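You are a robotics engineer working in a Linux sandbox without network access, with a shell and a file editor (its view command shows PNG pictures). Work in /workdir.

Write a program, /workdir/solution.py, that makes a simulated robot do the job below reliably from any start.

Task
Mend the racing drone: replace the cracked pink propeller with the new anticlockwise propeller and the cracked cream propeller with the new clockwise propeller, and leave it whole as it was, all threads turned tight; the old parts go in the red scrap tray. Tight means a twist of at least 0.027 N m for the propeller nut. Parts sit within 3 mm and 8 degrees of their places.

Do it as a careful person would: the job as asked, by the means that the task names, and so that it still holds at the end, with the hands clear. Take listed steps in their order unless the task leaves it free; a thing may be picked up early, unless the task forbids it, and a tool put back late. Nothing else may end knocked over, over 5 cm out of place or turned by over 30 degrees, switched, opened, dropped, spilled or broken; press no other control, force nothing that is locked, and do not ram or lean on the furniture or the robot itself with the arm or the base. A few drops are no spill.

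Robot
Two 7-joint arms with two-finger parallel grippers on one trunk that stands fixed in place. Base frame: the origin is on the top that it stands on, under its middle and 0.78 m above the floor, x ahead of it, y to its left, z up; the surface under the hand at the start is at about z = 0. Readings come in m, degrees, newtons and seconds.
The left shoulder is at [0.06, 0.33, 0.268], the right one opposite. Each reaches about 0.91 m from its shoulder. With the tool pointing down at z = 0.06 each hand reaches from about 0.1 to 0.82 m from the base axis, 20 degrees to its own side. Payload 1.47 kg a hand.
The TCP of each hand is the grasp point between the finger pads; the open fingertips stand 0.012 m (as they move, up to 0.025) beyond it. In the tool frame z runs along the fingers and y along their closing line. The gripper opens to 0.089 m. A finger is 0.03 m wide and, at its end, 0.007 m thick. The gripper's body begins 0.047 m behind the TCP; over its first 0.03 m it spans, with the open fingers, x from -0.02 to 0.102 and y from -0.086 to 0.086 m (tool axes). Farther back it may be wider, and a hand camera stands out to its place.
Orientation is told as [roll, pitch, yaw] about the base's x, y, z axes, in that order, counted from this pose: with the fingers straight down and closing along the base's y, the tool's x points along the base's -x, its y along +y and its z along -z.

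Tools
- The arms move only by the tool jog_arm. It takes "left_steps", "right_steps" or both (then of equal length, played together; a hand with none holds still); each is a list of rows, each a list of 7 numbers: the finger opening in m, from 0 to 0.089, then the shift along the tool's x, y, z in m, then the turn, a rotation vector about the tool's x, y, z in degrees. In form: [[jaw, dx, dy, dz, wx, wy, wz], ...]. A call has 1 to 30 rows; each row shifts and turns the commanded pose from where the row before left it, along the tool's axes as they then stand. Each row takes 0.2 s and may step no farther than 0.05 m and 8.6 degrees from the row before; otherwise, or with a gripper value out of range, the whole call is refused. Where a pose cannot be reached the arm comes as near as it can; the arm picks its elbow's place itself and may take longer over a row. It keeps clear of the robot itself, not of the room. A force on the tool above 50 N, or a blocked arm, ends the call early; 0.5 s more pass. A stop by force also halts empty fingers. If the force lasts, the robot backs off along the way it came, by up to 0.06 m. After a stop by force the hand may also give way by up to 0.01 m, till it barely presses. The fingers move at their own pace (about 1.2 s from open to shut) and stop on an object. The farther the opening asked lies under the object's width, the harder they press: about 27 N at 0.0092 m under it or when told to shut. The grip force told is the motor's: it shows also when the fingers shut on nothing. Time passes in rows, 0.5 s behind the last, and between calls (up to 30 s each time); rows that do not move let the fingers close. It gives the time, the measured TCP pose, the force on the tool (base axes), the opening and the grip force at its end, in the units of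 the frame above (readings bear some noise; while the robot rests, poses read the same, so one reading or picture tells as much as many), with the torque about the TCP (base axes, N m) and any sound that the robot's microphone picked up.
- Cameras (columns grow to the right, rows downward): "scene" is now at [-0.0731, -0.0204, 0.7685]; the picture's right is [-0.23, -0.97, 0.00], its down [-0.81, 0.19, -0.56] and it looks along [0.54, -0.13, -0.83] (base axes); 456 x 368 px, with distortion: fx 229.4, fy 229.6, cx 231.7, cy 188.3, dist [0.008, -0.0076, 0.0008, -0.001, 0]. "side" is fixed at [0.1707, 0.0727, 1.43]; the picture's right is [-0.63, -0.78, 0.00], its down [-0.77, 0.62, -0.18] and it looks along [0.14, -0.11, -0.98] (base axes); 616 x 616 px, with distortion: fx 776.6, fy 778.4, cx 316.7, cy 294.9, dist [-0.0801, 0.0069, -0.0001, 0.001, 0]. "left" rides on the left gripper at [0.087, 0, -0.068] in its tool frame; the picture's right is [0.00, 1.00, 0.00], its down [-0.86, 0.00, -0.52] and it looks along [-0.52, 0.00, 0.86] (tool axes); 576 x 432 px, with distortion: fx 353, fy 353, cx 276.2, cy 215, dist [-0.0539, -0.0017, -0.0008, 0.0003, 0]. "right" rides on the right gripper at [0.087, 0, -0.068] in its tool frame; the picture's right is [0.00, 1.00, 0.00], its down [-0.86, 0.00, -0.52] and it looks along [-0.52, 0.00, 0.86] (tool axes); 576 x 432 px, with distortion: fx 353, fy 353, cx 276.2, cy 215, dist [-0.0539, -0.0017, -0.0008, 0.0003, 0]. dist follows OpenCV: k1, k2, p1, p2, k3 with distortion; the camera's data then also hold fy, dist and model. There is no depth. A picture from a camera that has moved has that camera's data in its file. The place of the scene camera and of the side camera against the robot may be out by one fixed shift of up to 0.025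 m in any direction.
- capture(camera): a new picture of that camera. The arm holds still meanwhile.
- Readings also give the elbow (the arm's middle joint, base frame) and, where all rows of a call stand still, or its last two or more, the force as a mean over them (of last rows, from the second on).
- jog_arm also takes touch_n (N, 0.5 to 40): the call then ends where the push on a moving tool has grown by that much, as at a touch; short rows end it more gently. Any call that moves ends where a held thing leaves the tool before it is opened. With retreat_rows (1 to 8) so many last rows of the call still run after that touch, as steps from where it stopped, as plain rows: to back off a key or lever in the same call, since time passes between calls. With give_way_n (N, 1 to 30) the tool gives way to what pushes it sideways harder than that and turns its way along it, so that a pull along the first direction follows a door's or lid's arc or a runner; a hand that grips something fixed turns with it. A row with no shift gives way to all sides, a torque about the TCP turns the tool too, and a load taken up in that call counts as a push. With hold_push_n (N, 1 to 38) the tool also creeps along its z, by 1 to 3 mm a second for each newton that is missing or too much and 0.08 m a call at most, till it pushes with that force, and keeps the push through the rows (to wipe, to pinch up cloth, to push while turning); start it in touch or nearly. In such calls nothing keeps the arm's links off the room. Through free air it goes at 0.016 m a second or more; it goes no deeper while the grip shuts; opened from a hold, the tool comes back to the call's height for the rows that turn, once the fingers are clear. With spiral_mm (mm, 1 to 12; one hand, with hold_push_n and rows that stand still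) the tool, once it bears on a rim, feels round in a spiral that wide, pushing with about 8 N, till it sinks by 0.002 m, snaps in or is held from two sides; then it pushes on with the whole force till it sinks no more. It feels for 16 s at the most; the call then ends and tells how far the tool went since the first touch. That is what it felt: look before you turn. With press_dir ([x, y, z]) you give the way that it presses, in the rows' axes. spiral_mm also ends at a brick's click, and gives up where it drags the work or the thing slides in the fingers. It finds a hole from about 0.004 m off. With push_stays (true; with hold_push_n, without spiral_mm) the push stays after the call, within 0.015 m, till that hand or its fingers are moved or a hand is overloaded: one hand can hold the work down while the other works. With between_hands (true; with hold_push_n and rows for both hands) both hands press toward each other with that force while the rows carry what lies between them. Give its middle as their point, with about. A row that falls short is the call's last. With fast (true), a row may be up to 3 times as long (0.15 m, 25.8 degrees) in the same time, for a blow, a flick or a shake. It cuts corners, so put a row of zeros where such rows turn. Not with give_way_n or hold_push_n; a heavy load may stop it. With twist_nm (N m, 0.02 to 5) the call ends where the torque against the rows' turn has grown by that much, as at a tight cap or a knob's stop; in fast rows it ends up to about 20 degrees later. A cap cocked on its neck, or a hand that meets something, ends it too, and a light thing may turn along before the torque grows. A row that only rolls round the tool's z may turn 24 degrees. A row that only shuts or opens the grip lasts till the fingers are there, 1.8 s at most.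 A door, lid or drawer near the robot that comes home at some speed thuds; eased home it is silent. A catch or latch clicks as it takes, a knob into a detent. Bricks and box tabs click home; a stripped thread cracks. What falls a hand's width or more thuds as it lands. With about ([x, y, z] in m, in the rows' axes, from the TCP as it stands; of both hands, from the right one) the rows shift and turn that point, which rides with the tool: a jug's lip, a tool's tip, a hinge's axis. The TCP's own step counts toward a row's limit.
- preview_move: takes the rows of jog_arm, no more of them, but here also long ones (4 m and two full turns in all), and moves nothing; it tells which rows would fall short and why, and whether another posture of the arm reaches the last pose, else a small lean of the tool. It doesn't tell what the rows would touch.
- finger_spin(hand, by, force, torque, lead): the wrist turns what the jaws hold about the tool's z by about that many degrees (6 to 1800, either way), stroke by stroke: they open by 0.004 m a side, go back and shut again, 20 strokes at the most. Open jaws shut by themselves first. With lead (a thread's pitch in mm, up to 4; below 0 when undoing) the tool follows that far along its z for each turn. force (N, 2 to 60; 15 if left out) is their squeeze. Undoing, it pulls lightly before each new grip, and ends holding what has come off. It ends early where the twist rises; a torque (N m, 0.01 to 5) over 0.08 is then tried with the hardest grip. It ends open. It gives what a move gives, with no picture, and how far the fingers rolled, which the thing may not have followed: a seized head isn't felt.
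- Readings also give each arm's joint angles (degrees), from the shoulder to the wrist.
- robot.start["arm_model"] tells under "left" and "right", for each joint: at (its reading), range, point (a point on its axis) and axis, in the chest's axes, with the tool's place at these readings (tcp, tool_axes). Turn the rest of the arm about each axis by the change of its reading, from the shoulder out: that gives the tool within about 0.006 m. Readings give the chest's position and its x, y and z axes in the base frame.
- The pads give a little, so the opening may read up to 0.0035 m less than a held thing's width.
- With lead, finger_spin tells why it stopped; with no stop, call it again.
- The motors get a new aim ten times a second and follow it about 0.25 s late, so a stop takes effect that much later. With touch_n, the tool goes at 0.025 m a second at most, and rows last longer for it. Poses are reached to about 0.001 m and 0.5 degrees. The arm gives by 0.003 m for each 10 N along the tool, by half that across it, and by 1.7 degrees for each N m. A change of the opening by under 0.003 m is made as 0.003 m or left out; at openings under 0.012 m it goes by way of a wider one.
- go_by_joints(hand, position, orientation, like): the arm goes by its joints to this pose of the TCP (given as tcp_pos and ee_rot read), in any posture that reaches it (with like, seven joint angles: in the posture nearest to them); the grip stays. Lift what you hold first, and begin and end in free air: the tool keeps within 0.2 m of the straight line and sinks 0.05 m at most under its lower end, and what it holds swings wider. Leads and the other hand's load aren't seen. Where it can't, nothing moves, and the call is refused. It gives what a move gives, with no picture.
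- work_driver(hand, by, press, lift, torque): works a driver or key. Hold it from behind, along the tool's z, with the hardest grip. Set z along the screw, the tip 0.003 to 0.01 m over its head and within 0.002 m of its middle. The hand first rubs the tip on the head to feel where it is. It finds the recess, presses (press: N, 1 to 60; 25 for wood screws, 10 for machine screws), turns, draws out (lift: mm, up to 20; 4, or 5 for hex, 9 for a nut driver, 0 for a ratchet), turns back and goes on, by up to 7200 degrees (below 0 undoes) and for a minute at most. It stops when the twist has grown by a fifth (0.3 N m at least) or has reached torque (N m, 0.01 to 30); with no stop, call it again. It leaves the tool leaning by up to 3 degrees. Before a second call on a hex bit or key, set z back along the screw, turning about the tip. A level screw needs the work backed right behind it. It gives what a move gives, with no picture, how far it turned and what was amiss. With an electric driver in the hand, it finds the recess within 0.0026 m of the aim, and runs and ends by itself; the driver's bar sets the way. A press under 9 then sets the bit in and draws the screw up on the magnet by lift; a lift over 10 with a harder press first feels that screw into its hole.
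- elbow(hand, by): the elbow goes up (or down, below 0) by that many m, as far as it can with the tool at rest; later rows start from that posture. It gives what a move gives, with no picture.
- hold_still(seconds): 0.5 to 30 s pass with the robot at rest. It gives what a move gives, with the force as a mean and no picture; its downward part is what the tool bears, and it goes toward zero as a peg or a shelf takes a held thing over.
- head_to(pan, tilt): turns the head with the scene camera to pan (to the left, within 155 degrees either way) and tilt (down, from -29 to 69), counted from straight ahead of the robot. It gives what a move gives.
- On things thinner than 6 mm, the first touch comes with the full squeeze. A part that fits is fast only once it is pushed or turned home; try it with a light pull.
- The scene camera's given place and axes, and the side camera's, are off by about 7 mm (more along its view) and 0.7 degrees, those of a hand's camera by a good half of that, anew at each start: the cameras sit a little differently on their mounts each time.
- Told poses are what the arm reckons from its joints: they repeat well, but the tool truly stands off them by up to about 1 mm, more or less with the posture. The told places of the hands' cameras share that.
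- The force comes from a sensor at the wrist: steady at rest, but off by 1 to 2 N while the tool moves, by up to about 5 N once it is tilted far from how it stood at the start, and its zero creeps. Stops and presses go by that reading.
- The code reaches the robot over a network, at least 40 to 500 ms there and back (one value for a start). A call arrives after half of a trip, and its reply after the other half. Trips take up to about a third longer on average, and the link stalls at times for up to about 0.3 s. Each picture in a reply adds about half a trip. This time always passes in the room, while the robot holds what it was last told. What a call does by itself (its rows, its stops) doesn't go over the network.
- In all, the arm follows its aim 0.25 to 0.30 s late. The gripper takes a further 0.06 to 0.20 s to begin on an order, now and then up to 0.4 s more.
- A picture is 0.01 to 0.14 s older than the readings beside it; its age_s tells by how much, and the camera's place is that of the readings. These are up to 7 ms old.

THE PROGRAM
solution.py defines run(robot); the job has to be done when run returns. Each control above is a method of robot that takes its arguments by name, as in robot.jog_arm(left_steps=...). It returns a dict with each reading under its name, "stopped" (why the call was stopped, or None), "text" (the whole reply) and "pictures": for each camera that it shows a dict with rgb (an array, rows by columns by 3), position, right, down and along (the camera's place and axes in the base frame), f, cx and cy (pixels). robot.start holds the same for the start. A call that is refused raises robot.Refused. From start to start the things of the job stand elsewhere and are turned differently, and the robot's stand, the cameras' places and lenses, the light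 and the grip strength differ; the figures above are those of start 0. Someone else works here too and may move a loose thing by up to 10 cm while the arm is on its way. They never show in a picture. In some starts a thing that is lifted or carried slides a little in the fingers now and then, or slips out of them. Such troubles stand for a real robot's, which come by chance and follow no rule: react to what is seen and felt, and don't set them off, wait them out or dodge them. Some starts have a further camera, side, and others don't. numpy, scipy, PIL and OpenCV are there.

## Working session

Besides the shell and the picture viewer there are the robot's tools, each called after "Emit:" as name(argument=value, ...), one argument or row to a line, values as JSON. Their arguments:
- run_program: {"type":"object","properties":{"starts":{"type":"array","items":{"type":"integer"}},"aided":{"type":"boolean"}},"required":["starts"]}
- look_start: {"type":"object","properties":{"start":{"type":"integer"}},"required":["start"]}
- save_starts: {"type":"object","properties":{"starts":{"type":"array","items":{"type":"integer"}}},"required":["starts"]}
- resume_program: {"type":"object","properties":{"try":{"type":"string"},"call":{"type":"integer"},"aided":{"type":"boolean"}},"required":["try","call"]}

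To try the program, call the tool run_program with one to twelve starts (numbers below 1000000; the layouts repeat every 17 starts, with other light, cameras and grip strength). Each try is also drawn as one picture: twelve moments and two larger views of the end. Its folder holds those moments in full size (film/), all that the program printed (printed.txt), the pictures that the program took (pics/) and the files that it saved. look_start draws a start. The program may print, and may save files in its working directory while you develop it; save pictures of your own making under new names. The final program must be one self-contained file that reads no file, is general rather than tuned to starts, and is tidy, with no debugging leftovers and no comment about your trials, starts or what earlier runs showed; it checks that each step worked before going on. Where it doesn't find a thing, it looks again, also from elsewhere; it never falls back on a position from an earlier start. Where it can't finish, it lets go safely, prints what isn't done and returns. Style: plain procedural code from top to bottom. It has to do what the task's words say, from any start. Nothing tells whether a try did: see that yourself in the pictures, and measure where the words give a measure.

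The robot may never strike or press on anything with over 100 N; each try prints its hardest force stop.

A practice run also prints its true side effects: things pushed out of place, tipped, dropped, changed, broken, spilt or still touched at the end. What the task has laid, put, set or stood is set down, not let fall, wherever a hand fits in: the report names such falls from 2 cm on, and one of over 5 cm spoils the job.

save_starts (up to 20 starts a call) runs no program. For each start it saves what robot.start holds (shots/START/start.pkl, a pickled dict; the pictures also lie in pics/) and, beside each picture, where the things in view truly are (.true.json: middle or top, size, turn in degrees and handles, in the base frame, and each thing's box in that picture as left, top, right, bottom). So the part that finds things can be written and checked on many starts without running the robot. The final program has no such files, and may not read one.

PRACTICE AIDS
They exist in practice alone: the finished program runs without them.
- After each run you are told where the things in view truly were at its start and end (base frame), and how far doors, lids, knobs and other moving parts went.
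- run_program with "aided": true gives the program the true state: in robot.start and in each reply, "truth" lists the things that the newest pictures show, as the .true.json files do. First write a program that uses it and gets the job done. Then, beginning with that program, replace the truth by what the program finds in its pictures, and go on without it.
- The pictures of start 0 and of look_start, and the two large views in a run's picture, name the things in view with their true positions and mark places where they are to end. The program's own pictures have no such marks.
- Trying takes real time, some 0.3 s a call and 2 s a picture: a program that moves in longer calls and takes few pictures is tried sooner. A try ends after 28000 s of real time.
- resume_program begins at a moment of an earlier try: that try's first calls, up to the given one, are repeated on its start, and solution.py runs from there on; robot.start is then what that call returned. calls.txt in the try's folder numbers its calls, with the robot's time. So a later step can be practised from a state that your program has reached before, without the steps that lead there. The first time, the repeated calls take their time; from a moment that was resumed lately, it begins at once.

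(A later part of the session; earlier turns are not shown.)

Emit:
run_program(
  starts=[119,120,121,122,123,124,125,126,127,129],
  aided=true,
)

```text
start 119: the program ran to its end; ended at 819 s after 339 calls; force stops 0; side effects: none; picture: runs/036_start119/film.png
truly, at the start (base frame, m): clockwise propeller middle [0.461, -0.05, 0.035], turned -90.0 degrees; anticlockwise propeller middle [0.52, 0.27, 0.024], turned -70.0 degrees; anticlockwise propeller middle [0.332, -0.046, 0.035], turned -90.0 degrees; clockwise propeller middle [0.561, 0.146, 0.024], turned -70.0 degrees; propeller nut middle [0.472, -0.056, 0.041], turned -90.0 degrees; propeller nut middle [0.473, -0.234, 0.041], turned -90.0 degrees; cracked pink propeller middle [0.483, -0.238, 0.035], turned -90.0 degrees; cracked cream propeller middle [0.346, -0.228, 0.035], turned -90.0 degrees; red scrap tray top [0.295, -0.505, 0.004], turned -90.0 degrees; battery connector middle [0.415, -0.11, 0.055], turned to 67.1 degrees (shut 0.0, open 82.0); rear right motor middle [0.472, -0.056, 0.022], turned to -0.0 degrees (shut 0.0, open 360.0); first screw box lid middle [0.555, 0.012, 0.01], turned to -0.0 degrees (shut 0.0, open 150.0); second screw box lid middle [0.555, -0.028, 0.01], turned to -0.0 degrees (shut 0.0, open 150.0); third screw box lid middle [0.555, -0.069, 0.01], turned to -0.0 degrees (shut 0.0, open 150.0); front right motor middle [0.336, -0.058, 0.022], turned to -0.0 degrees (shut 0.0, open 360.0); racing drone middle [0.403, -0.147, 0.047], turned -90.0 degrees
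truly, at the end (base frame, m): clockwise propeller middle [0.458, -0.05, 0.035], turned -88.0 degrees; anticlockwise propeller middle [0.486, -0.228, 0.035], turned -39.0 degrees; anticlockwise propeller middle [0.329, -0.05, 0.035], turned -88.0 degrees; clockwise propeller middle [0.335, -0.249, 0.035], turned 86.0 degrees; propeller nut middle [0.469, -0.055, 0.041], turned -88.0 degrees; propeller nut middle [0.476, -0.233, 0.041], turned -66.0 degrees; propeller nut middle [0.333, -0.062, 0.041], turned -88.0 degrees; propeller nut middle [0.343, -0.241, 0.041], turned -15.0 degrees; cracked pink propeller middle [0.29, -0.49, 0.008], turned 171.0 degrees; cracked cream propeller middle [0.294, -0.47, 0.015], turned -41.0 degrees; red scrap tray top [0.295, -0.505, 0.004], turned -90.0 degrees; rear left motor middle [0.476, -0.233, 0.022], turned to -106.3 degrees (shut 0.0, open 360.0); front left motor middle [0.343, -0.241, 0.022], turned to -77.8 degrees (shut 0.0, open 360.0); racing drone middle [0.403, -0.148, 0.047], turned -88.0 degrees; silicone repair mat middle [0.433, -0.166, 0.004], turned -90.0 degrees; drinking glass middle [0.605, -0.438, 0.052], turned -90.0 degrees
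truly, parts that move: battery connector turns from 0 (shut) to 82 (open) degrees: 67.1 at the start, 67.1 to 67.1 on the way, 67.1 at the end; rear right motor turns from 0 (shut) to 360 (open) degrees: -0 at the start, -0 to -0 on the way, -0 at the end; first screw box lid turns from 0 (shut) to 150 (open) degrees: -0 at the start, -0 to -0 on the way, -0 at the end; second screw box lid turns from 0 (shut) to 150 (open) degrees: -0 at the start, -0 to -0 on the way, -0 at the end; third screw box lid turns from 0 (shut) to 150 (open) degrees: -0 at the start, -0 to -0 on the way, -0 at the end; front right motor turns from 0 (shut) to 360 (open) degrees: -0 at the start, -0 to -0 on the way, 0 at the end; front left motor turns from 0 (shut) to 360 (open) degrees: -0 at the start, -84.1 to 23.7 on the way, -77.8 at the end; rear left motor turns from 0 (shut) to 360 (open) degrees: -0 at the start, -107.7 to 29 on the way, -106.3 at the end

start 120: the program ran to its end; ended at 830 s after 345 calls; force stops 0; side effects: none; picture: runs/036_start120/film.png
truly, at the start (base frame, m): clockwise propeller middle [0.461, -0.15, 0.035], turned -90.0 degrees; anticlockwise propeller middle [0.552, 0.17, 0.024], turned -73.0 degrees; anticlockwise propeller middle [0.332, -0.146, 0.035], turned -90.0 degrees; clockwise propeller middle [0.588, 0.044, 0.024], turned -73.0 degrees; propeller nut middle [0.472, -0.156, 0.041], turned -90.0 degrees; propeller nut middle [0.473, -0.334, 0.041], turned -90.0 degrees; propeller nut middle [0.339, -0.337, 0.041], turned -90.0 degrees; cracked pink propeller middle [0.483, -0.338, 0.035], turned -90.0 degrees; cracked cream propeller middle [0.346, -0.328, 0.035], turned -90.0 degrees; red scrap tray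 top [0.295, -0.605, 0.004], turned -90.0 degrees; coiled cable middle [0.688, -0.494, 0.467], turned -4.0 degrees; rear right motor middle [0.472, -0.156, 0.022], turned to -0.0 degrees (shut 0.0, open 360.0); first screw box lid middle [0.555, -0.088, 0.01], turned to -0.0 degrees (shut 0.0, open 150.0); battery connector middle [0.415, -0.21, 0.055], turned to 67.1 degrees (shut 0.0, open 82.0); second screw box lid middle [0.555, -0.128, 0.01], turned to -0.0 degrees (shut 0.0, open 150.0); propeller stand middle [0.55, 0.099, 0.015], turned -73.0 degrees
truly, at the end (base frame, m): clockwise propeller middle [0.46, -0.148, 0.035], turned -91.0 degrees; anticlockwise propeller middle [0.479, -0.328, 0.035], turned -40.0 degrees; anticlockwise propeller middle [0.331, -0.143, 0.035], turned -91.0 degrees; clockwise propeller middle [0.327, -0.343, 0.035], turned 87.0 degrees; propeller nut middle [0.47, -0.155, 0.041], turned -91.0 degrees; propeller nut middle [0.469, -0.333, 0.041], turned -23.0 degrees; propeller nut middle [0.335, -0.334, 0.041], turned -27.0 degrees; cracked pink propeller middle [0.29, -0.59, 0.008], turned 171.0 degrees; cracked cream propeller middle [0.293, -0.569, 0.015], turned -43.0 degrees; red scrap tray top [0.295, -0.605, 0.004], turned -90.0 degrees; rear left motor middle [0.469, -0.333, 0.022], turned to -62.6 degrees (shut 0.0, open 360.0); front left motor middle [0.335, -0.334, 0.022], turned to -164.6 degrees (shut 0.0, open 360.0); racing drone middle [0.4, -0.245, 0.047], turned -91.0 degrees; silicone repair mat middle [0.433, -0.266, 0.004], turned -90.0 degrees; drinking glass middle [0.605, -0.538, 0.052], turned -90.0 degrees; battery connector middle [0.413, -0.208, 0.055], turned to 67.1 degrees (shut 0.0, open 82.0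)
truly, parts that move: rear right motor turns from 0 (shut) to 360 (open) degrees: -0 at the start, -0 to -0 on the way, 0 at the end; first screw box lid turns from 0 (shut) to 150 (open) degrees: -0 at the start, -0 to -0 on the way, -0 at the end; battery connector turns from 0 (shut) to 82 (open) degrees: 67.1 at the start, 67.1 to 67.1 on the way, 67.1 at the end; second screw box lid turns from 0 (shut) to 150 (open) degrees: -0 at the start, -0 to -0 on the way, -0 at the end; front left motor turns from 0 (shut) to 360 (open) degrees: -0 at the start, -172.5 to 26.5 on the way, -164.6 at the end; rear left motor turns from 0 (shut) to 360 (open) degrees: -0 at the start, -64.4 to 32.4 on the way, -62.6 at the end; front right motor turns from 0 (shut) to 360 (open) degrees: -0 at the start, -0 to -0 on the way, 0 at the end; third screw box lid turns from 0 (shut) to 150 (open) degrees: -0 at the start, -0 to -0 on the way, -0 at the end

start 121: the program ran to its end; ended at 749 s after 337 calls; force stops 0; side effects: none; picture: runs/036_start121/film.png
truly, at the start (base frame, m): clockwise propeller middle [0.461, -0.05, 0.035], turned -90.0 degrees; anticlockwise propeller middle [0.51, 0.273, 0.024], turned -68.0 degrees; anticlockwise propeller middle [0.332, -0.046, 0.035], turned -90.0 degrees; clockwise propeller middle [0.556, 0.151, 0.024], turned -68.0 degrees; propeller nut middle [0.472, -0.056, 0.041], turned -90.0 degrees; propeller nut middle [0.473, -0.234, 0.041], turned -90.0 degrees; propeller nut middle [0.336, -0.058, 0.041], turned -90.0 degrees; propeller nut middle [0.339, -0.237, 0.041], turned -90.0 degrees; cracked pink propeller middle [0.483, -0.238, 0.035], turned -90.0 degrees; cracked cream propeller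 middle [0.346, -0.228, 0.035], turned -90.0 degrees; red scrap tray top [0.295, -0.505, 0.004], turned -90.0 degrees; soldering iron cord middle [0.485, -0.627, 0.037]; red scrap tray middle [0.295, -0.505, 0.013], turned -90.0 degrees; soldering iron middle [0.663, -0.542, 0.113], turned -91.0 degrees; drinking glass middle [0.605, -0.438, 0.052], turned -90.0 degrees; tip sponge middle [0.618, -0.55, 0.041], turned -90.0 degrees
truly, at the end (base frame, m): clockwise propeller middle [0.46, -0.051, 0.035], turned -90.0 degrees; anticlockwise propeller middle [0.482, -0.23, 0.035], turned -40.0 degrees; anticlockwise propeller middle [0.331, -0.048, 0.035], turned -90.0 degrees; clockwise propeller middle [0.331, -0.247, 0.035], turned 85.0 degrees; propeller nut middle [0.47, -0.057, 0.041], turned -90.0 degrees; propeller nut middle [0.473, -0.235, 0.041], turned -59.0 degrees; propeller nut middle [0.334, -0.06, 0.041], turned -90.0 degrees; propeller nut middle [0.339, -0.239, 0.041], turned -13.0 degrees; cracked pink propeller middle [0.29, -0.492, 0.008], turned 172.0 degrees; cracked cream propeller middle [0.293, -0.468, 0.015], turned -43.0 degrees; red scrap tray top [0.295, -0.505, 0.004], turned -90.0 degrees; rear left motor middle [0.473, -0.235, 0.022], turned to -72.0 degrees (shut 0.0, open 360.0); front left motor middle [0.339, -0.239, 0.022], turned to -70.5 degrees (shut 0.0, open 360.0); racing drone middle [0.402, -0.148, 0.047], turned -90.0 degrees; silicone repair mat middle [0.433, -0.166, 0.004], turned -90.0 degrees; drinking glass middle [0.605, -0.438, 0.052], turned -90.0 degrees
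truly, parts that move: battery connector turns from 0 (shut) to 82 (open) degrees: 67.1 at the start, 67.1 to 67.1 on the way, 67.1 at the end; front left motor turns from 0 (shut) to 360 (open) degrees: -0 at the start, -76 to 24.3 on the way, -70.5 at the end; rear left motor turns from 0 (shut) to 360 (open) degrees: -0 at the start, -73.3 to 32.3 on the way, -72 at the end; front right motor turns from 0 (shut) to 360 (open) degrees: -0 at the start, -0 to -0 on the way, 0 at the end; rear right motor turns from 0 (shut) to 360 (open) degrees: -0 at the start, -0 to -0 on the way, 0 at the end; second screw box lid turns from 0 (shut) to 150 (open) degrees: -0 at the start, -0 to -0 on the way, -0 at the end; third screw box lid turns from 0 (shut) to 150 (open) degrees: -0 at the start, -0 to -0 on the way, -0 at the end; first screw box lid turns from 0 (shut) to 150 (open) degrees: -0 at the start, -0 to -0 on the way, -0 at the end

start 122: the program ran to its end; ended at 434 s after 195 calls; force stops 0; side effects: none; picture: runs/036_start122/film.png
truly, at the start (base frame, m): clockwise propeller middle [0.411, -0.1, 0.035], turned -90.0 degrees; anticlockwise propeller middle [0.503, 0.221, 0.024], turned -103.0 degrees; anticlockwise propeller middle [0.282, -0.096, 0.035], turned -90.0 degrees; clockwise propeller middle [0.471, 0.095, 0.024], turned -103.0 degrees; propeller nut middle [0.422, -0.106, 0.041], turned -90.0 degrees; propeller nut middle [0.423, -0.284, 0.041], turned -90.0 degrees; propeller nut middle [0.286, -0.108, 0.041], turned -90.0 degrees; propeller nut middle [0.289, -0.287, 0.041], turned -90.0 degrees; cracked pink propeller middle [0.433, -0.288, 0.035], turned -90.0 degrees; cracked cream propeller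 middle [0.296, -0.278, 0.035], turned -90.0 degrees; red scrap tray top [0.245, -0.555, 0.004], turned -90.0 degrees; coiled cable middle [0.638, -0.444, 0.467], turned -4.0 degrees; battery connector middle [0.365, -0.16, 0.055], turned to 67.1 degrees (shut 0.0, open 82.0); rear right motor middle [0.422, -0.106, 0.022], turned to -0.0 degrees (shut 0.0, open 360.0); front right motor middle [0.286, -0.108, 0.022], turned to -0.0 degrees (shut 0.0, open 360.0); first screw box lid middle [0.505, -0.037, 0.01], turned to -0.0 degrees (shut 0.0, open 150.0)
truly, at the end (base frame, m): clockwise propeller middle [0.411, -0.099, 0.035], turned -89.0 degrees; anticlockwise propeller middle [0.427, -0.294, 0.035], turned -155.0 degrees; anticlockwise propeller middle [0.282, -0.098, 0.035], turned -89.0 degrees; clockwise propeller middle [0.471, 0.095, 0.024], turned -103.0 degrees; propeller nut middle [0.421, -0.105, 0.041], turned -89.0 degrees; propeller nut middle [0.426, -0.283, 0.041], turned -6.0 degrees; propeller nut middle [0.286, -0.11, 0.041], turned -89.0 degrees; propeller nut middle [0.292, -0.289, 0.041], turned -91.0 degrees; cracked pink propeller middle [0.239, -0.541, 0.008], turned 171.0 degrees; cracked cream propeller middle [0.3, -0.28, 0.035], turned -91.0 degrees; red scrap tray top [0.245, -0.555, 0.004], turned -90.0 degrees; front left motor middle [0.292, -0.289, 0.022], turned to -2.1 degrees (shut 0.0, open 360.0); racing drone middle [0.354, -0.197, 0.047], turned -89.0 degrees; rear left motor middle [0.426, -0.283, 0.022], turned to -69.7 degrees (shut 0.0, open 360.0); battery connector middle [0.366, -0.16, 0.055], turned to 67.1 degrees (shut 0.0, open 82.0); silicone repair mat middle [0.383, -0.216, 0.004], turned -90.0 degrees
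truly, parts that move: battery connector turns from 0 (shut) to 82 (open) degrees: 67.1 at the start, 67.1 to 67.1 on the way, 67.1 at the end; rear right motor turns from 0 (shut) to 360 (open) degrees: -0 at the start, -0 to -0 on the way, 0 at the end; front right motor turns from 0 (shut) to 360 (open) degrees: -0 at the start, -0 to -0 on the way, -0 at the end; first screw box lid turns from 0 (shut) to 150 (open) degrees: -0 at the start, -0 to -0 on the way, -0 at the end; front left motor turns from 0 (shut) to 360 (open) degrees: -0 at the start, -2.1 to 10.7 on the way, -2.1 at the end; rear left motor turns from 0 (shut) to 360 (open) degrees: -0 at the start, -71.5 to 27.5 on the way, -69.7 at the end; second screw box lid turns from 0 (shut) to 150 (open) degrees: -0 at the start, -0 to -0 on the way, -0 at the end; third screw box lid turns from 0 (shut) to 150 (open) degrees: -0 at the start, -0 to -0 on the way, -0 at the end
FAILED Refused('it found no way there; nothing moved')

start 123: the program ran to its end; ended at 1457 s after 396 calls; force stops 0; side effects: none; picture: runs/036_start123/film.png
truly, at the start (base frame, m): clockwise propeller middle [0.411, -0.05, 0.035], turned -90.0 degrees; anticlockwise propeller middle [0.429, 0.264, 0.024], turned -87.0 degrees; anticlockwise propeller middle [0.282, -0.046, 0.035], turned -90.0 degrees; clockwise propeller middle [0.433, 0.133, 0.024], turned -87.0 degrees; propeller nut middle [0.422, -0.056, 0.041], turned -90.0 degrees; propeller nut middle [0.423, -0.234, 0.041], turned -90.0 degrees; propeller nut middle [0.286, -0.058, 0.041], turned -90.0 degrees; propeller nut middle [0.289, -0.237, 0.041], turned -90.0 degrees; cracked pink propeller middle [0.433, -0.238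, 0.035], turned -90.0 degrees; cracked cream propeller middle [0.296, -0.228, 0.035], turned -90.0 degrees; red scrap tray top [0.245, -0.505, 0.004], turned -90.0 degrees; soldering iron middle [0.613, -0.542, 0.113], turned -91.0 degrees; soldering iron cord middle [0.435, -0.627, 0.037]; drinking glass middle [0.555, -0.438, 0.052], turned -90.0 degrees; tip sponge middle [0.568, -0.55, 0.041], turned -90.0 degrees; coiled cable middle [0.638, -0.394, 0.467], turned -4.0 degrees
truly, at the end (base frame, m): clockwise propeller middle [0.408, -0.047, 0.035], turned -87.0 degrees; anticlockwise propeller middle [0.429, -0.242, 0.035], turned -155.0 degrees; anticlockwise propeller middle [0.279, -0.049, 0.035], turned -87.0 degrees; clockwise propeller middle [0.287, -0.248, 0.035], turned 86.0 degrees; propeller nut middle [0.419, -0.053, 0.041], turned -85.0 degrees; propeller nut middle [0.428, -0.231, 0.041], turned -62.0 degrees; propeller nut middle [0.283, -0.061, 0.041], turned -87.0 degrees; propeller nut middle [0.295, -0.24, 0.041], turned -61.0 degrees; cracked pink propeller middle [0.237, -0.489, 0.008], turned 170.0 degrees; cracked cream propeller middle [0.243, -0.469, 0.015], turned -43.0 degrees; red scrap tray top [0.245, -0.505, 0.004], turned -90.0 degrees; front left motor middle [0.295, -0.24, 0.022], turned to -77.6 degrees (shut 0.0, open 360.0); rear left motor middle [0.428, -0.231, 0.022], turned to -100.8 degrees (shut 0.0, open 360.0); racing drone middle [0.355, -0.146, 0.047], turned -87.0 degrees; drinking glass middle [0.555, -0.438, 0.052], turned -90.0 degrees; silicone repair mat middle [0.383, -0.166, 0.004], turned -90.0 degrees
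truly, parts that move: battery connector turns from 0 (shut) to 82 (open) degrees: 67.1 at the start, 67.1 to 67.2 on the way, 67.2 at the end; front left motor turns from 0 (shut) to 360 (open) degrees: -0 at the start, -83.7 to 24 on the way, -77.6 at the end; rear left motor turns from 0 (shut) to 360 (open) degrees: -0 at the start, -102.5 to 26.9 on the way, -100.8 at the end; front right motor turns from 0 (shut) to 360 (open) degrees: -0 at the start, -0 to -0 on the way, 0 at the end; rear right motor turns from 0 (shut) to 360 (open) degrees: -0 at the start, -0 to -0 on the way, -0 at the end; second screw box lid turns from 0 (shut) to 150 (open) degrees: -0 at the start, -0 to -0 on the way, -0 at the end; third screw box lid turns from 0 (shut) to 150 (open) degrees: -0 at the start, -0 to -0 on the way, -0 at the end; first screw box lid turns from 0 (shut) to 150 (open) degrees: -0 at the start, -0 to -0 on the way, -0 at the end

start 124: the program ran to its end; ended at 772 s after 343 calls; force stops 0; side effects: none; picture: runs/036_start124/film.png
truly, at the start (base frame, m): clockwise propeller middle [0.461, -0.05, 0.035], turned -90.0 degrees; anticlockwise propeller middle [0.514, 0.279, 0.024], turned -64.0 degrees; anticlockwise propeller middle [0.332, -0.046, 0.035], turned -90.0 degrees; clockwise propeller middle [0.569, 0.16, 0.024], turned -64.0 degrees; propeller nut middle [0.472, -0.056, 0.041], turned -90.0 degrees; propeller nut middle [0.473, -0.234, 0.041], turned -90.0 degrees; propeller nut middle [0.336, -0.058, 0.041], turned -90.0 degrees; propeller nut middle [0.339, -0.237, 0.041], turned -90.0 degrees; cracked pink propeller middle [0.483, -0.238, 0.035], turned -90.0 degrees; cracked cream propeller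 middle [0.346, -0.228, 0.035], turned -90.0 degrees; red scrap tray top [0.295, -0.505, 0.004], turned -90.0 degrees; drinking glass middle [0.605, -0.438, 0.052], turned -90.0 degrees; soldering iron middle [0.663, -0.542, 0.113], turned -91.0 degrees; battery connector middle [0.415, -0.11, 0.055], turned to 67.1 degrees (shut 0.0, open 82.0); rear right motor middle [0.472, -0.056, 0.022], turned to -0.0 degrees (shut 0.0, open 360.0); coiled cable middle [0.688, -0.394, 0.467], turned -4.0 degrees
truly, at the end (base frame, m): clockwise propeller middle [0.459, -0.046, 0.035], turned -89.0 degrees; anticlockwise propeller middle [0.484, -0.225, 0.035], turned -38.0 degrees; anticlockwise propeller middle [0.33, -0.045, 0.035], turned -89.0 degrees; clockwise propeller middle [0.333, -0.245, 0.035], turned 90.0 degrees; propeller nut middle [0.469, -0.052, 0.041], turned -89.0 degrees; propeller nut middle [0.474, -0.23, 0.041], turned -60.0 degrees; propeller nut middle [0.333, -0.057, 0.041], turned -89.0 degrees; propeller nut middle [0.34, -0.236, 0.041], turned 121.0 degrees; cracked pink propeller middle [0.29, -0.492, 0.008], turned 171.0 degrees; cracked cream propeller middle [0.294, -0.467, 0.015], turned -42.0 degrees; red scrap tray top [0.295, -0.505, 0.004], turned -90.0 degrees; rear left motor middle [0.474, -0.23, 0.022], turned to -63.9 degrees (shut 0.0, open 360.0); front left motor middle [0.34, -0.236, 0.022], turned to -62.1 degrees (shut 0.0, open 360.0); racing drone middle [0.402, -0.144, 0.047], turned -89.0 degrees; silicone repair mat middle [0.433, -0.166, 0.004], turned -90.0 degrees; drinking glass middle [0.605, -0.438, 0.052], turned -90.0 degrees
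truly, parts that move: battery connector turns from 0 (shut) to 82 (open) degrees: 67.1 at the start, 67.1 to 67.1 on the way, 67.1 at the end; rear right motor turns from 0 (shut) to 360 (open) degrees: -0 at the start, -0 to -0 on the way, -0 at the end; front left motor turns from 0 (shut) to 360 (open) degrees: -0 at the start, -72.9 to 24.2 on the way, -62.1 at the end; rear left motor turns from 0 (shut) to 360 (open) degrees: -0 at the start, -66.1 to 28.2 on the way, -63.9 at the end; front right motor turns from 0 (shut) to 360 (open) degrees: -0 at the start, -0 to -0 on the way, -0 at the end; second screw box lid turns from 0 (shut) to 150 (open) degrees: -0 at the start, -0 to -0 on the way, -0 at the end; third screw box lid turns from 0 (shut) to 150 (open) degrees: -0 at the start, -0 to -0 on the way, -0 at the end; first screw box lid turns from 0 (shut) to 150 (open) degrees: -0 at the start, -0 to -0 on the way, -0 at the end

start 125: the program ran to its end; ended at 745 s after 343 calls; force stops 0; side effects: none; picture: runs/036_start125/film.png
truly, at the start (base frame, m): clockwise propeller middle [0.461, -0.15, 0.035], turned -90.0 degrees; anticlockwise propeller middle [0.5, 0.169, 0.024], turned -90.0 degrees; anticlockwise propeller middle [0.332, -0.146, 0.035], turned -90.0 degrees; clockwise propeller middle [0.498, 0.038, 0.024], turned -90.0 degrees; propeller nut middle [0.472, -0.156, 0.041], turned -90.0 degrees; propeller nut middle [0.473, -0.334, 0.041], turned -90.0 degrees; propeller nut middle [0.336, -0.158, 0.041], turned -90.0 degrees; propeller nut middle [0.339, -0.337, 0.041], turned -90.0 degrees; cracked pink propeller middle [0.483, -0.338, 0.035], turned -90.0 degrees; cracked cream propeller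 middle [0.346, -0.328, 0.035], turned -90.0 degrees; red scrap tray top [0.295, -0.605, 0.004], turned -90.0 degrees; coiled cable middle [0.688, -0.494, 0.467], turned -4.0 degrees; soldering iron middle [0.663, -0.642, 0.113], turned -91.0 degrees; drinking glass middle [0.605, -0.538, 0.052], turned -90.0 degrees; masking tape middle [0.728, -0.659, 0.473], turned -106.0 degrees; rear left motor middle [0.473, -0.334, 0.022], turned to -0.0 degrees (shut 0.0, open 360.0)
truly, at the end (base frame, m): clockwise propeller middle [0.46, -0.145, 0.035], turned -88.0 degrees; anticlockwise propeller middle [0.477, -0.34, 0.035], turned -157.0 degrees; anticlockwise propeller middle [0.331, -0.144, 0.035], turned -88.0 degrees; clockwise propeller middle [0.335, -0.343, 0.035], turned 82.0 degrees; propeller nut middle [0.471, -0.151, 0.041], turned -88.0 degrees; propeller nut middle [0.477, -0.329, 0.041], turned -16.0 degrees; propeller nut middle [0.335, -0.157, 0.041], turned -88.0 degrees; propeller nut middle [0.429, -0.357, 0.007], turned 82.0 degrees; cracked pink propeller middle [0.289, -0.59, 0.008], turned 171.0 degrees; cracked cream propeller middle [0.294, -0.569, 0.015], turned -43.0 degrees; red scrap tray top [0.295, -0.605, 0.004], turned -90.0 degrees; rear left motor middle [0.477, -0.329, 0.022], turned to -132.2 degrees (shut 0.0, open 360.0); front left motor middle [0.343, -0.335, 0.022], turned to -80.6 degrees (shut 0.0, open 360.0); racing drone middle [0.405, -0.243, 0.047], turned -88.0 degrees; silicone repair mat middle [0.433, -0.266, 0.004], turned -90.0 degrees; drinking glass middle [0.605, -0.538, 0.052], turned -90.0 degrees
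truly, parts that move: rear left motor turns from 0 (shut) to 360 (open) degrees: -0 at the start, -132.8 to 29.9 on the way, -132.2 at the end; battery connector turns from 0 (shut) to 82 (open) degrees: 67.1 at the start, 67.1 to 67.1 on the way, 67.1 at the end; front left motor turns from 0 (shut) to 360 (open) degrees: -0 at the start, -84.1 to 25.1 on the way, -80.6 at the end; front right motor turns from 0 (shut) to 360 (open) degrees: -0 at the start, -0 to -0 on the way, 0 at the end; rear right motor turns from 0 (shut) to 360 (open) degrees: 0 at the start, 0 to 0 on the way, -0 at the end; second screw box lid turns from 0 (shut) to 150 (open) degrees: -0 at the start, -0 to -0 on the way, -0 at the end; third screw box lid turns from 0 (shut) to 150 (open) degrees: -0 at the start, -0 to -0 on the way, -0 at the end; first screw box lid turns from 0 (shut) to 150 (open) degrees: -0 at the start, -0 to -0 on the way, -0 at the end

start 126: the program ran to its end; ended at 1396 s after 383 calls; force stops 0; side effects: none; picture: runs/036_start126/film.png
truly, at the start (base frame, m): clockwise propeller middle [0.461, -0.1, 0.035], turned -90.0 degrees; anticlockwise propeller middle [0.527, 0.221, 0.024], turned -100.0 degrees; anticlockwise propeller middle [0.332, -0.096, 0.035], turned -90.0 degrees; clockwise propeller middle [0.502, 0.093, 0.024], turned -100.0 degrees; propeller nut middle [0.472, -0.106, 0.041], turned -90.0 degrees; propeller nut middle [0.473, -0.284, 0.041], turned -90.0 degrees; propeller nut middle [0.339, -0.287, 0.041], turned -90.0 degrees; cracked pink propeller middle [0.483, -0.288, 0.035], turned -90.0 degrees; cracked cream propeller middle [0.346, -0.278, 0.035], turned -90.0 degrees; battery connector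 middle [0.415, -0.16, 0.055], turned to 67.1 degrees (shut 0.0, open 82.0); rear right motor middle [0.472, -0.106, 0.022], turned to -0.0 degrees (shut 0.0, open 360.0); front right motor middle [0.336, -0.108, 0.022], turned to -0.0 degrees (shut 0.0, open 360.0); racing drone middle [0.403, -0.197, 0.047], turned -90.0 degrees; second screw box lid middle [0.555, -0.077, 0.01], turned to -0.0 degrees (shut 0.0, open 150.0); third screw box lid middle [0.555, -0.119, 0.01], turned to -0.0 degrees (shut 0.0, open 150.0); first screw box lid middle [0.555, -0.037, 0.01], turned to -0.0 degrees (shut 0.0, open 150.0)
truly, at the end (base frame, m): clockwise propeller middle [0.459, -0.099, 0.035], turned -89.0 degrees; anticlockwise propeller middle [0.473, -0.294, 0.035], turned -156.0 degrees; anticlockwise propeller middle [0.33, -0.096, 0.035], turned -89.0 degrees; clockwise propeller middle [0.33, -0.296, 0.035], turned 82.0 degrees; propeller nut middle [0.469, -0.105, 0.041], turned -89.0 degrees; propeller nut middle [0.473, -0.283, 0.041], turned -158.0 degrees; propeller nut middle [0.333, -0.109, 0.041], turned -89.0 degrees; cracked pink propeller middle [0.29, -0.54, 0.008], turned 171.0 degrees; cracked cream propeller middle [0.293, -0.519, 0.015], turned -43.0 degrees; red scrap tray top [0.295, -0.555, 0.004], turned -90.0 degrees; rear left motor middle [0.473, -0.283, 0.022], turned to -859.1 degrees (shut 0.0, open 360.0); front left motor middle [0.339, -0.288, 0.022], turned to -130.5 degrees (shut 0.0, open 360.0); racing drone middle [0.402, -0.196, 0.047], turned -89.0 degrees; silicone repair mat middle [0.433, -0.216, 0.004], turned -90.0 degrees; drinking glass middle [0.606, -0.488, 0.052], turned -90.0 degrees; battery connector middle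 [0.413, -0.159, 0.055], turned to 67.2 degrees (shut 0.0, open 82.0)
truly, parts that move: battery connector turns from 0 (shut) to 82 (open) degrees: 67.1 at the start, 67.1 to 67.2 on the way, 67.2 at the end; rear right motor turns from 0 (shut) to 360 (open) degrees: -0 at the start, -0 to -0 on the way, 0 at the end; front right motor turns from 0 (shut) to 360 (open) degrees: -0 at the start, -0 to -0 on the way, 0 at the end; second screw box lid turns from 0 (shut) to 150 (open) degrees: -0 at the start, -0 to -0 on the way, -0 at the end; third screw box lid turns from 0 (shut) to 150 (open) degrees: -0 at the start, -0 to -0 on the way, -0 at the end; first screw box lid turns from 0 (shut) to 150 (open) degrees: -0 at the start, -0 to -0 on the way, -0 at the end; front left motor turns from 0 (shut) to 360 (open) degrees: -0 at the start, -135.7 to 33.6 on the way, -130.5 at the end; rear left motor turns from 0 (shut) to 360 (open) degrees: -0 at the start, -867 to 44.8 on the way, -859.1 at the end

start 127: the program ran to its end; ended at 788 s after 352 calls; force stops 0; side effects: none; picture: runs/036_start127/film.png
truly, at the start (base frame, m): clockwise propeller middle [0.411, 0.0, 0.035], turned -90.0 degrees; anticlockwise propeller middle [0.485, 0.321, 0.024], turned -102.0 degrees; anticlockwise propeller middle [0.282, 0.004, 0.035], turned -90.0 degrees; clockwise propeller middle [0.455, 0.194, 0.024], turned -102.0 degrees; propeller nut middle [0.422, -0.006, 0.041], turned -90.0 degrees; propeller nut middle [0.423, -0.184, 0.041], turned -90.0 degrees; propeller nut middle [0.286, -0.008, 0.041], turned -90.0 degrees; propeller nut middle [0.289, -0.187, 0.041], turned -90.0 degrees; cracked pink propeller middle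 [0.433, -0.188, 0.035], turned -90.0 degrees; cracked cream propeller middle [0.296, -0.178, 0.035], turned -90.0 degrees; red scrap tray top [0.245, -0.455, 0.004], turned -90.0 degrees; coiled cable middle [0.638, -0.344, 0.467], turned -4.0 degrees; soldering iron middle [0.613, -0.492, 0.113], turned -91.0 degrees; drinking glass middle [0.556, -0.388, 0.052], turned -90.0 degrees; battery connector middle [0.365, -0.06, 0.055], turned to 67.1 degrees (shut 0.0, open 82.0); masking tape middle [0.678, -0.509, 0.473], turned -106.0 degrees
truly, at the end (base frame, m): clockwise propeller middle [0.41, 0.004, 0.035], turned -89.0 degrees; anticlockwise propeller middle [0.426, -0.191, 0.035], turned -157.0 degrees; anticlockwise propeller middle [0.281, 0.005, 0.035], turned -89.0 degrees; clockwise propeller middle [0.284, -0.195, 0.035], turned 87.0 degrees; propeller nut middle [0.421, -0.002, 0.041], turned -89.0 degrees; propeller nut middle [0.426, -0.18, 0.041], turned -53.0 degrees; propeller nut middle [0.285, -0.007, 0.041], turned -89.0 degrees; propeller nut middle [0.292, -0.186, 0.041], turned -62.0 degrees; cracked pink propeller middle [0.24, -0.439, 0.008], turned 170.0 degrees; cracked cream propeller middle [0.245, -0.419, 0.015], turned -40.0 degrees; red scrap tray top [0.245, -0.455, 0.004], turned -90.0 degrees; rear left motor middle [0.426, -0.18, 0.022], turned to -144.3 degrees (shut 0.0, open 360.0); front left motor middle [0.292, -0.186, 0.022], turned to -64.6 degrees (shut 0.0, open 360.0); racing drone middle [0.354, -0.094, 0.047], turned -89.0 degrees; silicone repair mat middle [0.383, -0.116, 0.004], turned -90.0 degrees; drinking glass middle [0.556, -0.388, 0.052], turned -90.0 degrees
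truly, parts that move: battery connector turns from 0 (shut) to 82 (open) degrees: 67.1 at the start, 67.1 to 67.1 on the way, 67.1 at the end; front left motor turns from 0 (shut) to 360 (open) degrees: -0 at the start, -71.6 to 27.8 on the way, -64.6 at the end; rear left motor turns from 0 (shut) to 360 (open) degrees: -0 at the start, -146.9 to 28.1 on the way, -144.3 at the end; front right motor turns from 0 (shut) to 360 (open) degrees: -0 at the start, -0 to -0 on the way, -0 at the end; rear right motor turns from 0 (shut) to 360 (open) degrees: -0 at the start, -0 to -0 on the way, -0 at the end; second screw box lid turns from 0 (shut) to 150 (open) degrees: -0 at the start, -0 to -0 on the way, -0 at the end; third screw box lid turns from 0 (shut) to 150 (open) degrees: -0 at the start, -0 to -0 on the way, -0 at the end; first screw box lid turns from 0 (shut) to 150 (open) degrees: -0 at the start, -0 to -0 on the way, -0 at the end

start 129: the program ran to its end; ended at 250 s after 128 calls; force stops 0; side effects: none; picture: runs/036_start129/film.png
truly, at the start (base frame, m): clockwise propeller middle [0.461, -0.05, 0.035], turned -90.0 degrees; anticlockwise propeller middle [0.508, 0.271, 0.024], turned -59.0 degrees; anticlockwise propeller middle [0.332, -0.046, 0.035], turned -90.0 degrees; clockwise propeller middle [0.574, 0.158, 0.024], turned -59.0 degrees; propeller nut middle [0.472, -0.056, 0.041], turned -90.0 degrees; propeller nut middle [0.473, -0.234, 0.041], turned -90.0 degrees; propeller nut middle [0.336, -0.058, 0.041], turned -90.0 degrees; propeller nut middle [0.339, -0.237, 0.041], turned -90.0 degrees; cracked pink propeller middle [0.483, -0.238, 0.035], turned -90.0 degrees; cracked cream propeller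 middle [0.346, -0.228, 0.035], turned -90.0 degrees; red scrap tray top [0.295, -0.505, 0.004], turned -90.0 degrees; battery connector middle [0.415, -0.11, 0.055], turned to 67.1 degrees (shut 0.0, open 82.0); rear right motor middle [0.472, -0.056, 0.022], turned to -0.0 degrees (shut 0.0, open 360.0); first screw box lid middle [0.555, 0.012, 0.01], turned to -0.0 degrees (shut 0.0, open 150.0); second screw box lid middle [0.555, -0.028, 0.01], turned to -0.0 degrees (shut 0.0, open 150.0); front right motor middle [0.336, -0.058, 0.022], turned to -0.0 degrees (shut 0.0, open 360.0)
truly, at the end (base frame, m): clockwise propeller middle [0.461, -0.051, 0.035], turned -89.0 degrees; anticlockwise propeller middle [0.43, -0.254, 0.007], turned 89.0 degrees; anticlockwise propeller middle [0.332, -0.048, 0.035], turned -89.0 degrees; clockwise propeller middle [0.574, 0.156, 0.024], turned -58.0 degrees; propeller nut middle [0.472, -0.057, 0.041], turned -89.0 degrees; propeller nut middle [0.412, -0.336, 0.007], turned -66.0 degrees; propeller nut middle [0.336, -0.061, 0.041], turned -89.0 degrees; propeller nut middle [0.341, -0.24, 0.041], turned -89.0 degrees; cracked pink propeller middle [0.289, -0.491, 0.008], turned 170.0 degrees; cracked cream propeller middle [0.348, -0.231, 0.035], turned -89.0 degrees; red scrap tray top [0.295, -0.505, 0.004], turned -90.0 degrees; rear left motor middle [0.475, -0.235, 0.022], turned to 28.5 degrees (shut 0.0, open 360.0); silicone repair mat middle [0.433, -0.166, 0.004], turned -90.0 degrees; racing drone middle [0.404, -0.148, 0.047], turned -89.0 degrees; battery connector middle [0.416, -0.111, 0.055], turned to 67.1 degrees (shut 0.0, open 82.0); front left motor middle [0.341, -0.24, 0.022], turned to -0.0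 degrees (shut 0.0, open 360.0)
truly, parts that move: battery connector turns from 0 (shut) to 82 (open) degrees: 67.1 at the start, 67.1 to 67.1 on the way, 67.1 at the end; rear right motor turns from 0 (shut) to 360 (open) degrees: -0 at the start, -0 to -0 on the way, 0 at the end; first screw box lid turns from 0 (shut) to 150 (open) degrees: -0 at the start, -0 to -0 on the way, -0 at the end; second screw box lid turns from 0 (shut) to 150 (open) degrees: -0 at the start, -0 to -0 on the way, -0 at the end; front right motor turns from 0 (shut) to 360 (open) degrees: -0 at the start, -0 to -0 on the way, -0 at the end; front left motor turns from 0 (shut) to 360 (open) degrees: -0 at the start, -0 to -0 on the way, -0 at the end; rear left motor turns from 0 (shut) to 360 (open) degrees: -0 at the start, -23 to 28.5 on the way, 28.5 at the end; third screw box lid turns from 0 (shut) to 150 (open) degrees: -0 at the start, -0 to -0 on the way, -0 at the end
FAILED TypeError("unsupported operand type(s) for -: 'float' and 'NoneType'")
```

```bash
cd /workdir; grep -H -e '!!' -e MOVED -e Error -e Trouble runs/036*/log.txt | grep -v -e "heard: pop" -e "heard: snap" | cut -c6-260
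```

```text
036_start119/log.txt:MOVED cream [0.344, -0.241, 0.022] [ 0.339 -0.237  0.   ]
036_start121/log.txt:MOVED cream [0.343, -0.241, 0.022] [ 0.339 -0.237  0.   ]
036_start122/log.txt:MOVED cream [0.293, -0.289, 0.022] [ 0.289 -0.287  0.   ]
036_start123/log.txt:MOVED pink [0.428, -0.235, 0.022] [ 0.425 -0.234  0.   ]
036_start123/log.txt:MOVED cream [0.295, -0.241, 0.022] [ 0.289 -0.237  0.   ]
036_start124/log.txt:MOVED cream [0.342, -0.237, 0.022] [ 0.339 -0.237  0.   ]
036_start125/log.txt:MOVED cream [0.343, -0.338, 0.022] [ 0.339 -0.337  0.   ]
036_start126/log.txt:MOVED cream [0.342, -0.289, 0.022] [ 0.339 -0.287  0.   ]
036_start127/log.txt:MOVED cream [0.294, -0.189, 0.022] [ 0.289 -0.187  0.   ]
036_start129/log.txt:  !! t215.5 jog_arm [0.4025, -0.2909, 0.1279] 0.0703 stopped in row 20 (right hand): the held thing left the tool; the commanded pose is now the measured one []
036_start129/log.txt:MOVED newover [ 0.43992867 -0.25817391  0.007     ] [ 0.475 -0.235  0.   ]
036_start129/log.txt:TypeError: unsupported operand type(s) for -: 'float' and 'NoneType'
```

```bash
cd /workdir; f(){ grep -v -e '^      ' runs/036_start$1/log.txt | sed -e 's/stopped in row \([0-9]*\) (right hand): the /S\1 /' -e 's/ L \[[^]]*\]//' | cut -c1-130; }; echo 122; f 122 | tail -16; echo 123; f 123 | grep -e tighten -e confirmed -e 'nut ' -e block -e circled -e first| awk 'NR<14 || NR%8==0'; echo 125; f 125 | tail -22 | head -14;  echo 126; f 126 | grep -e tighten -e confirmed -e 'nut ' -e block -e circled -e first -e rotor | awk 'NR<16 || NR%8==0'
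```

```text
122
    ~~~~~^^^^^^
  File "solution.py", line 260, in block
    swing(point + along_drone(LAYOUT[kind]['wait']), axes, 'left', LAYOUT[kind]['like'])
    ~~~~~^^^^^^^^^^^^^^^^^^^^^^^^^^^^^^^^^^^^^^^^^^^^^^^^^^^^^^^^^^^^^^^^^^^^^^^^^^^^^^^
  File "solution.py", line 121, in swing
    reply = order('go_by_joints', hand=hand, position=[float(v) for v in point],
  File "solution.py", line 167, in order
    r = _order(control, **arguments)
  File "solution.py", line 52, in order
    now['reply'] = getattr(now['robot'], control)(**arguments)
Refused: it found no way there; nothing moved

123
block False [-0.00010038 -0.00068931  0.00018402] [ 44.2  48.5 -10.5  90.7  81.5  63.1 -59.6] [0.2492 0.1602 0.4229]
circled t308 [0.4471, -0.2203, 0.0442] h127 F [-2.5, -1.7, 2.2] T 0.02 w 0.0804   
nut picked t356 [0.3618, -0.3346, 0.0302] h-66 F [-0.3, 0.1, 0.3] T 0.01 w 0.0079   
nut over t359 [0.4276, -0.235, 0.0845] h-21 F [-0.1, 0.6, 0.1] T 0.01 w 0.0079   
block False [-0.00070038  0.00061069  0.00038402] [ 44.   49.  -10.7  89.7  81.   63.6 -59.2] [0.25  0.16  0.421]
nut down t370 [0.427, -0.2352, 0.0733] h-20 F [-0.3, 0.3, 0.3] T 0.01 w 0.0079  S8 force on the tool changed by as muc 
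circled t377 [0.427, -0.235, 0.0677] h-20 F [-3.0, 1.2, 2.7] T 0.0 w 0.0079   
first t379 [0.428, -0.2351, 0.0671] h219 F [-3.4, 0.4, 2.5] T 0.03 w 0.0079   
tighten 0 t388 [0.4279, -0.235, 0.0667] h219 F [-3.0, 1.0, 1.1] T 0.0 w 0.0079   
tighten 4 t420 [0.428, -0.2354, 0.065] h220 F [-0.2, 0.0, 0.0] T 0.01 w 0.0079   
tighten 8 t442 [0.4262, -0.2351, 0.0648] h219 F [-2.2, -1.0, 0.7] T 0.03 w 0.0079   
tighten 12 t473 [0.4276, -0.2346, 0.0644] h220 F [-0.4, 0.4, 0.4] T 0.0 w 0.0079   
tighten 15 t501 [0.4264, -0.2353, 0.0644] h220 F [-0.1, 0.5, 0.4] T 0.01 w 0.0079   
tighten 18 t543 [0.4273, -0.235, 0.0656] h219 F [-0.2, 0.2, 0.9] T 0.03 w 0.0089   
tighten 26 t669 [0.427, -0.2353, 0.0658] h231 F [-0.3, 0.7, 0.7] T 0.04 w 0.0084  S29 torque grew by the amount asked; t 
block False [-0.00014487 -0.00014908  0.00116059] [ 70.4  41.4  15.8 134.5  36.  -56.   59. ] [0.1239 0.1071 0.4541]
tighten 15 t1196 [0.2975, -0.2418, 0.065] h226 F [0.1, 0.9, 0.6] T 0.01 w 0.0079   
tighten 23 t1316 [0.2973, -0.2416, 0.0658] h-69 F [0.5, 0.3, 0.6] T 0.02 w 0.0079  S15 torque grew by the amount asked; t 
tighten 31 t1442 [0.2972, -0.2412, 0.0656] h-71 F [0.2, 0.7, 0.9] T 0.01 w 0.0084  S16 torque grew by the amount asked; t 
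125
off peg t576 [0.5141, 0.0205, 0.0569] h70 F [-0.3, 0.4, -0.2] T 0.01 w 0.0793   
carried t581 [0.4009, -0.4154, 0.1263] h-24 F [-0.1, 0.5, -0.2] T 0.01 w 0.0793 [-2.6, -13.9, -11.7, 149.5, -3.8, 44.4, 12.6]  
beside t584 [0.3329, -0.3846, 0.0637] h-24 F [-0.2, 0.3, 0.0] T 0.01 w 0.0793 [-3.0, -18.4, -9.7, 166.8, -5.7, 31.6, 16.2]  
down t589 [0.3345, -0.3592, 0.0584] h-24 F [-0.3, 0.5, 0.2] T 0.01 w 0.0793  S8 force on the tool changed by as muc 
circled t596 [0.3358, -0.3599, 0.0474] h-24 F [-1.2, -2.0, 0.5] T 0.0 w 0.0793   
on shaft t597 [0.3359, -0.3592, 0.0492] h-23 F [-0.6, 0.0, -0.1] T 0.02 w 0.0793   
press jaw t609 [0.3452, -0.3373, 0.0825] h263 F [-0.2, 0.2, 0.0] T 0.01 w 0.0109   
  !! t613.9 jog_arm [0.3458, -0.3371, 0.0637] 0.0109 S24 force on the tool changed by as much as was asked; the commanded pose now
pressed t614 [0.3458, -0.3371, 0.0637] h263 F [-1.5, -0.6, 2.2] T 0.01 w 0.0109  S24 force on the tool changed by as mu heard: sna
rotor -36 t621 [0.3452, -0.3364, 0.0651] h-79 F [-0.1, 0.2, -0.2] T 0.01 w 0.0047   
nut picked t632 [0.4222, -0.4108, 0.0281] h-82 F [-0.2, 0.5, -0.1] T 0.01 w 0.0039   
nut over t635 [0.344, -0.3378, 0.084] h-36 F [-0.3, 0.5, 0.1] T 0.01 w 0.0039   
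block False [-5.44867581e-04 -4.90825167e-05 -9.39410909e-04] [ 70.4  50.3  14.3 110.   41.8 -43.7  45.9] [0.1341 0.0829 0.4161]
nut down t647 [0.3452, -0.3373, 0.0709] h-36 F [-0.3, 0.3, -0.2] T 0.01 w 0.0039  S10 force on the tool changed by as mu 
126
rotor -25 t50 [0.4729, -0.284, 0.0666] h-76 F [0.8, 0.4, 0.2] T 0.0 w 0.008   
block False [-0.00100038  0.00021069  0.00018402] [ 33.8  60.7   5.7  68.8  65.2  57.6 -46.9] [0.2909 0.169  0.3661]
circled t352 [0.4949, -0.2714, 0.0524] h127 F [-1.5, -0.9, 1.0] T 0.0 w 0.0801   
rotor -49 t386 [0.4739, -0.284, 0.0658] h-64 F [1.0, 0.1, 0.7] T 0.0 w 0.0049   
nut picked t405 [0.4117, -0.3866, 0.0303] h-74 F [0.0, 0.1, 0.6] T 0.0 w 0.008   
nut over t410 [0.4741, -0.2838, 0.0849] h-29 F [0.1, 0.0, 0.6] T 0.0 w 0.008   
block False [-2.00383401e-04  3.10692024e-04  8.40241246e-05] [ 33.5  61.2   5.9  68.2  64.9  57.8 -46.6] [0.2919 0.17   0.3641]
nut down t423 [0.4741, -0.2845, 0.0692] h-29 F [0.2, -0.5, -1.2] T 0.0 w 0.008  S12 force on the tool changed by as mu 
first t425 [0.4739, -0.2836, 0.0693] h211 F [-0.9, 0.6, 0.5] T 0.0 w 0.008   
tighten 0 t434 [0.4738, -0.284, 0.0678] h211 F [-2.8, 1.3, 3.7] T 0.0 w 0.008   
tighten 4 t472 [0.4745, -0.2848, 0.0657] h211 F [1.7, -0.2, 0.9] T 0.0 w 0.008   
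tighten 8 t509 [0.4742, -0.2846, 0.0656] h211 F [2.4, -0.2, 2.1] T 0.0 w 0.008   
tighten 12 t541 [0.474, -0.2841, 0.0649] h211 F [-2.2, 1.3, 1.8] T 0.0 w 0.008   
tighten 15 t571 [0.4743, -0.2847, 0.0653] h212 F [0.4, 0.4, 0.5] T 0.01 w 0.008   
tighten 16 t581 [0.4741, -0.2849, 0.0659] h211 F [-0.1, 0.3, 0.8] T 0.0 w 0.008   
tighten 17 t597 [0.4738, -0.2849, 0.0658] h212 F [0.0, 0.3, 0.9] T 0.0 w 0.008   
tighten 25 t713 [0.4739, -0.284, 0.0666] h211 F [-0.2, 0.5, 0.7] T 0.0 w 0.008   
circled t1082 [0.3341, -0.3115, 0.0582] h-24 F [-0.5, 0.7, 0.6] T -0.01 w 0.0791   
first t1182 [0.3434, -0.2894, 0.0684] h213 F [-3.0, 0.6, 2.1] T 0.01 w 0.008   
tighten 18 t1369 [0.3424, -0.2901, 0.066] h-29 F [-0.1, 0.2, 0.2] T 0.01 w 0.008  S3 torque grew by the amount asked; th 
```

```bash
cd /workdir; f(){ sed -e 's/stopped in row \([0-9]*\) (right hand): the /S\1 /' -e 's/ L \[[^]]*\]//' runs/036_start$1/log.txt | cut -c1-${2:-100}; }; for s in 119 120 121 123 124 126 127; do echo == $s; f $s | grep -e 'tighten 1[6-9]' -e 'tighten [23][0-9]' -e confirmed | awk '{printf "%s%s w%s T%s %s| ", $1=="tighten"?$2:"OK", "", $(15), $(13), $16}' | cut -c1-700; echo; done; f 125 230 | grep -A3 -B6 'nut picked' | tail -9; f 126 230 | grep -B1 -A2 -e "rotor -49"
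```

```text
== 119
16 w0.0081 T0.0 | 17 w0.0081 T0.0 S11| OK wS6 Tw torque| 16 w0.0081 T0.01 | 17 w0.0081 T0.01 S14| OK wS8 Tw torque| 

== 120
16 w0.0082 T0.01 | 17 w0.0082 T0.01 S10| OK wS8 Tw torque| 16 w0.0082 T0.01 | 17 w0.0082 T0.0 S12| OK wS9 Tw torque| 

== 121
16 w0.008 T0.0 | 17 w0.008 T0.0 S10| OK wS3 Tw torque| 16 w0.008 T0.0 | 17 w0.008 T0.0 S13| OK wS8 Tw torque| 

== 123
16 w0.0079 T0.0 | 17 w0.0079 T0.03 S11| 18 w0.0089 T0.03 | 19 w0.0089 T0.04 | 20 w0.0089 T0.04 | 21 w0.0089 T0.04 | 22 w0.0089 T0.01 | 23 w0.0089 T0.03 | 24 w0.0089 T0.04 | 25 w0.0089 T0.04 | 26 w0.0084 T0.04 S29| 27 w0.0089 T0.03 S16| 28 w0.0079 T0.05 S13| OK wS3 Tw torque| 16 w0.0079 T0.0 | 17 w0.0079 T0.03 S12| 18 w0.0084 T0.02 S16| 19 w0.0084 T0.04 | 20 w0.0084 T0.04 | 21 w0.0084 T0.04 | 22 w0.0084 T0.04 | 23 w0.0079 T0.02 S15| 24 w0.0084 T0.05 | 25 w0.0084 T0.04 | 26 w0.0084 T0.04 | 27 w0.0084 T0.03 | 28 w0.0084 T0.03 | 29 w0.0084 T0.04 | 30 w0.0084 T0.04 | 31 w0.0084 T0.01 S16| 

== 124
16 w0.008 T-0.01 | 17 w0.008 T0.01 S8| OK wS10 Tw torque| 16 w0.008 T0.0 | 17 w0.008 T0.01 S12| OK wS4 Tw torque| 

== 126
16 w0.008 T0.0 | 17 w0.008 T0.0 | 18 w0.008 T0.0 | 19 w0.008 T0.0 | 20 w0.008 T0.0 | 21 w0.008 T0.0 | 22 w0.008 T0.0 | 23 w0.008 T0.0 | 24 w0.008 T0.01 | 25 w0.008 T0.0 | 26 w0.008 T0.01 | 27 w0.008 T0.03 | 28 w0.0084 T0.03 S5| 29 w0.008 T0.01 S5| OK wS3 Tw torque| 16 w0.008 T0.0 | 17 w0.008 T0.01 S14| 18 w0.008 T0.01 S3| 19 w0.008 T0.0 S2| OK wS3 Tw torque| 

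== 127
16 w0.0081 T0.0 | 17 w0.0081 T0.0 S10| OK wS6 Tw torque| 16 w0.0081 T0.0 | 17 w0.0081 T0.01 S15| OK wS7 Tw torque| 

pressed t614 [0.3458, -0.3371, 0.0637] h263 F [-1.5, -0.6, 2.2] T 0.01 w 0.0109  S24 force on the tool changed by as mu heard: snap
      [('clockwise pr', [0.353, -0.345, 0.035], 174.0, [0.031, 0.039], 0), ('front left m', [0.345, -0.337, 0.022], 10.6, None, None)]
rotor -36 t621 [0.3452, -0.3364, 0.0651] h-79 F [-0.1, 0.2, -0.2] T 0.01 w 0.0047   
      [('clockwise pr', [0.347, -0.348, 0.035], 138.0, [0.031, 0.039], 0), ('front left m', [0.345, -0.337, 0.022], -25.5, None, None)]
      [('propeller nu', [0.422, -0.411, 0.008], -22.0, [0.003, 0.013], 32)]
nut picked t632 [0.4222, -0.4108, 0.0281] h-82 F [-0.2, 0.5, -0.1] T 0.01 w 0.0039   
nut over t635 [0.344, -0.3378, 0.084] h-36 F [-0.3, 0.5, 0.1] T 0.01 w 0.0039   
      [('clockwise pr', [0.347, -0.348, 0.035], 138.0, [0.031, 0.039], 0), ('front left m', [0.345, -0.337, 0.022], -25.5, None, None)]
block False [-5.44867581e-04 -4.90825167e-05 -9.39410909e-04] [ 70.4  50.3  14.3 110.   41.8 -43.7  45.9] [0.1341 0.0829 0.4161]
      [('anticlockwis', [0.485, -0.283, 0.036], -66.0, [0.032, 0.04], 0), ('rear left mo', [0.474, -0.284, 0.022], 38.2, None, None)]
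rotor -49 t386 [0.4739, -0.284, 0.0658] h-64 F [1.0, 0.1, 0.7] T 0.0 w 0.0049   
      [('anticlockwis', [0.481, -0.293, 0.036], -117.0, [0.032, 0.04], 0), ('rear left mo', [0.474, -0.284, 0.022], -12.6, None, None)]
      [('propeller nu', [0.411, -0.386, 0.007], -72.0, [0.003, 0.01], 0)]
```

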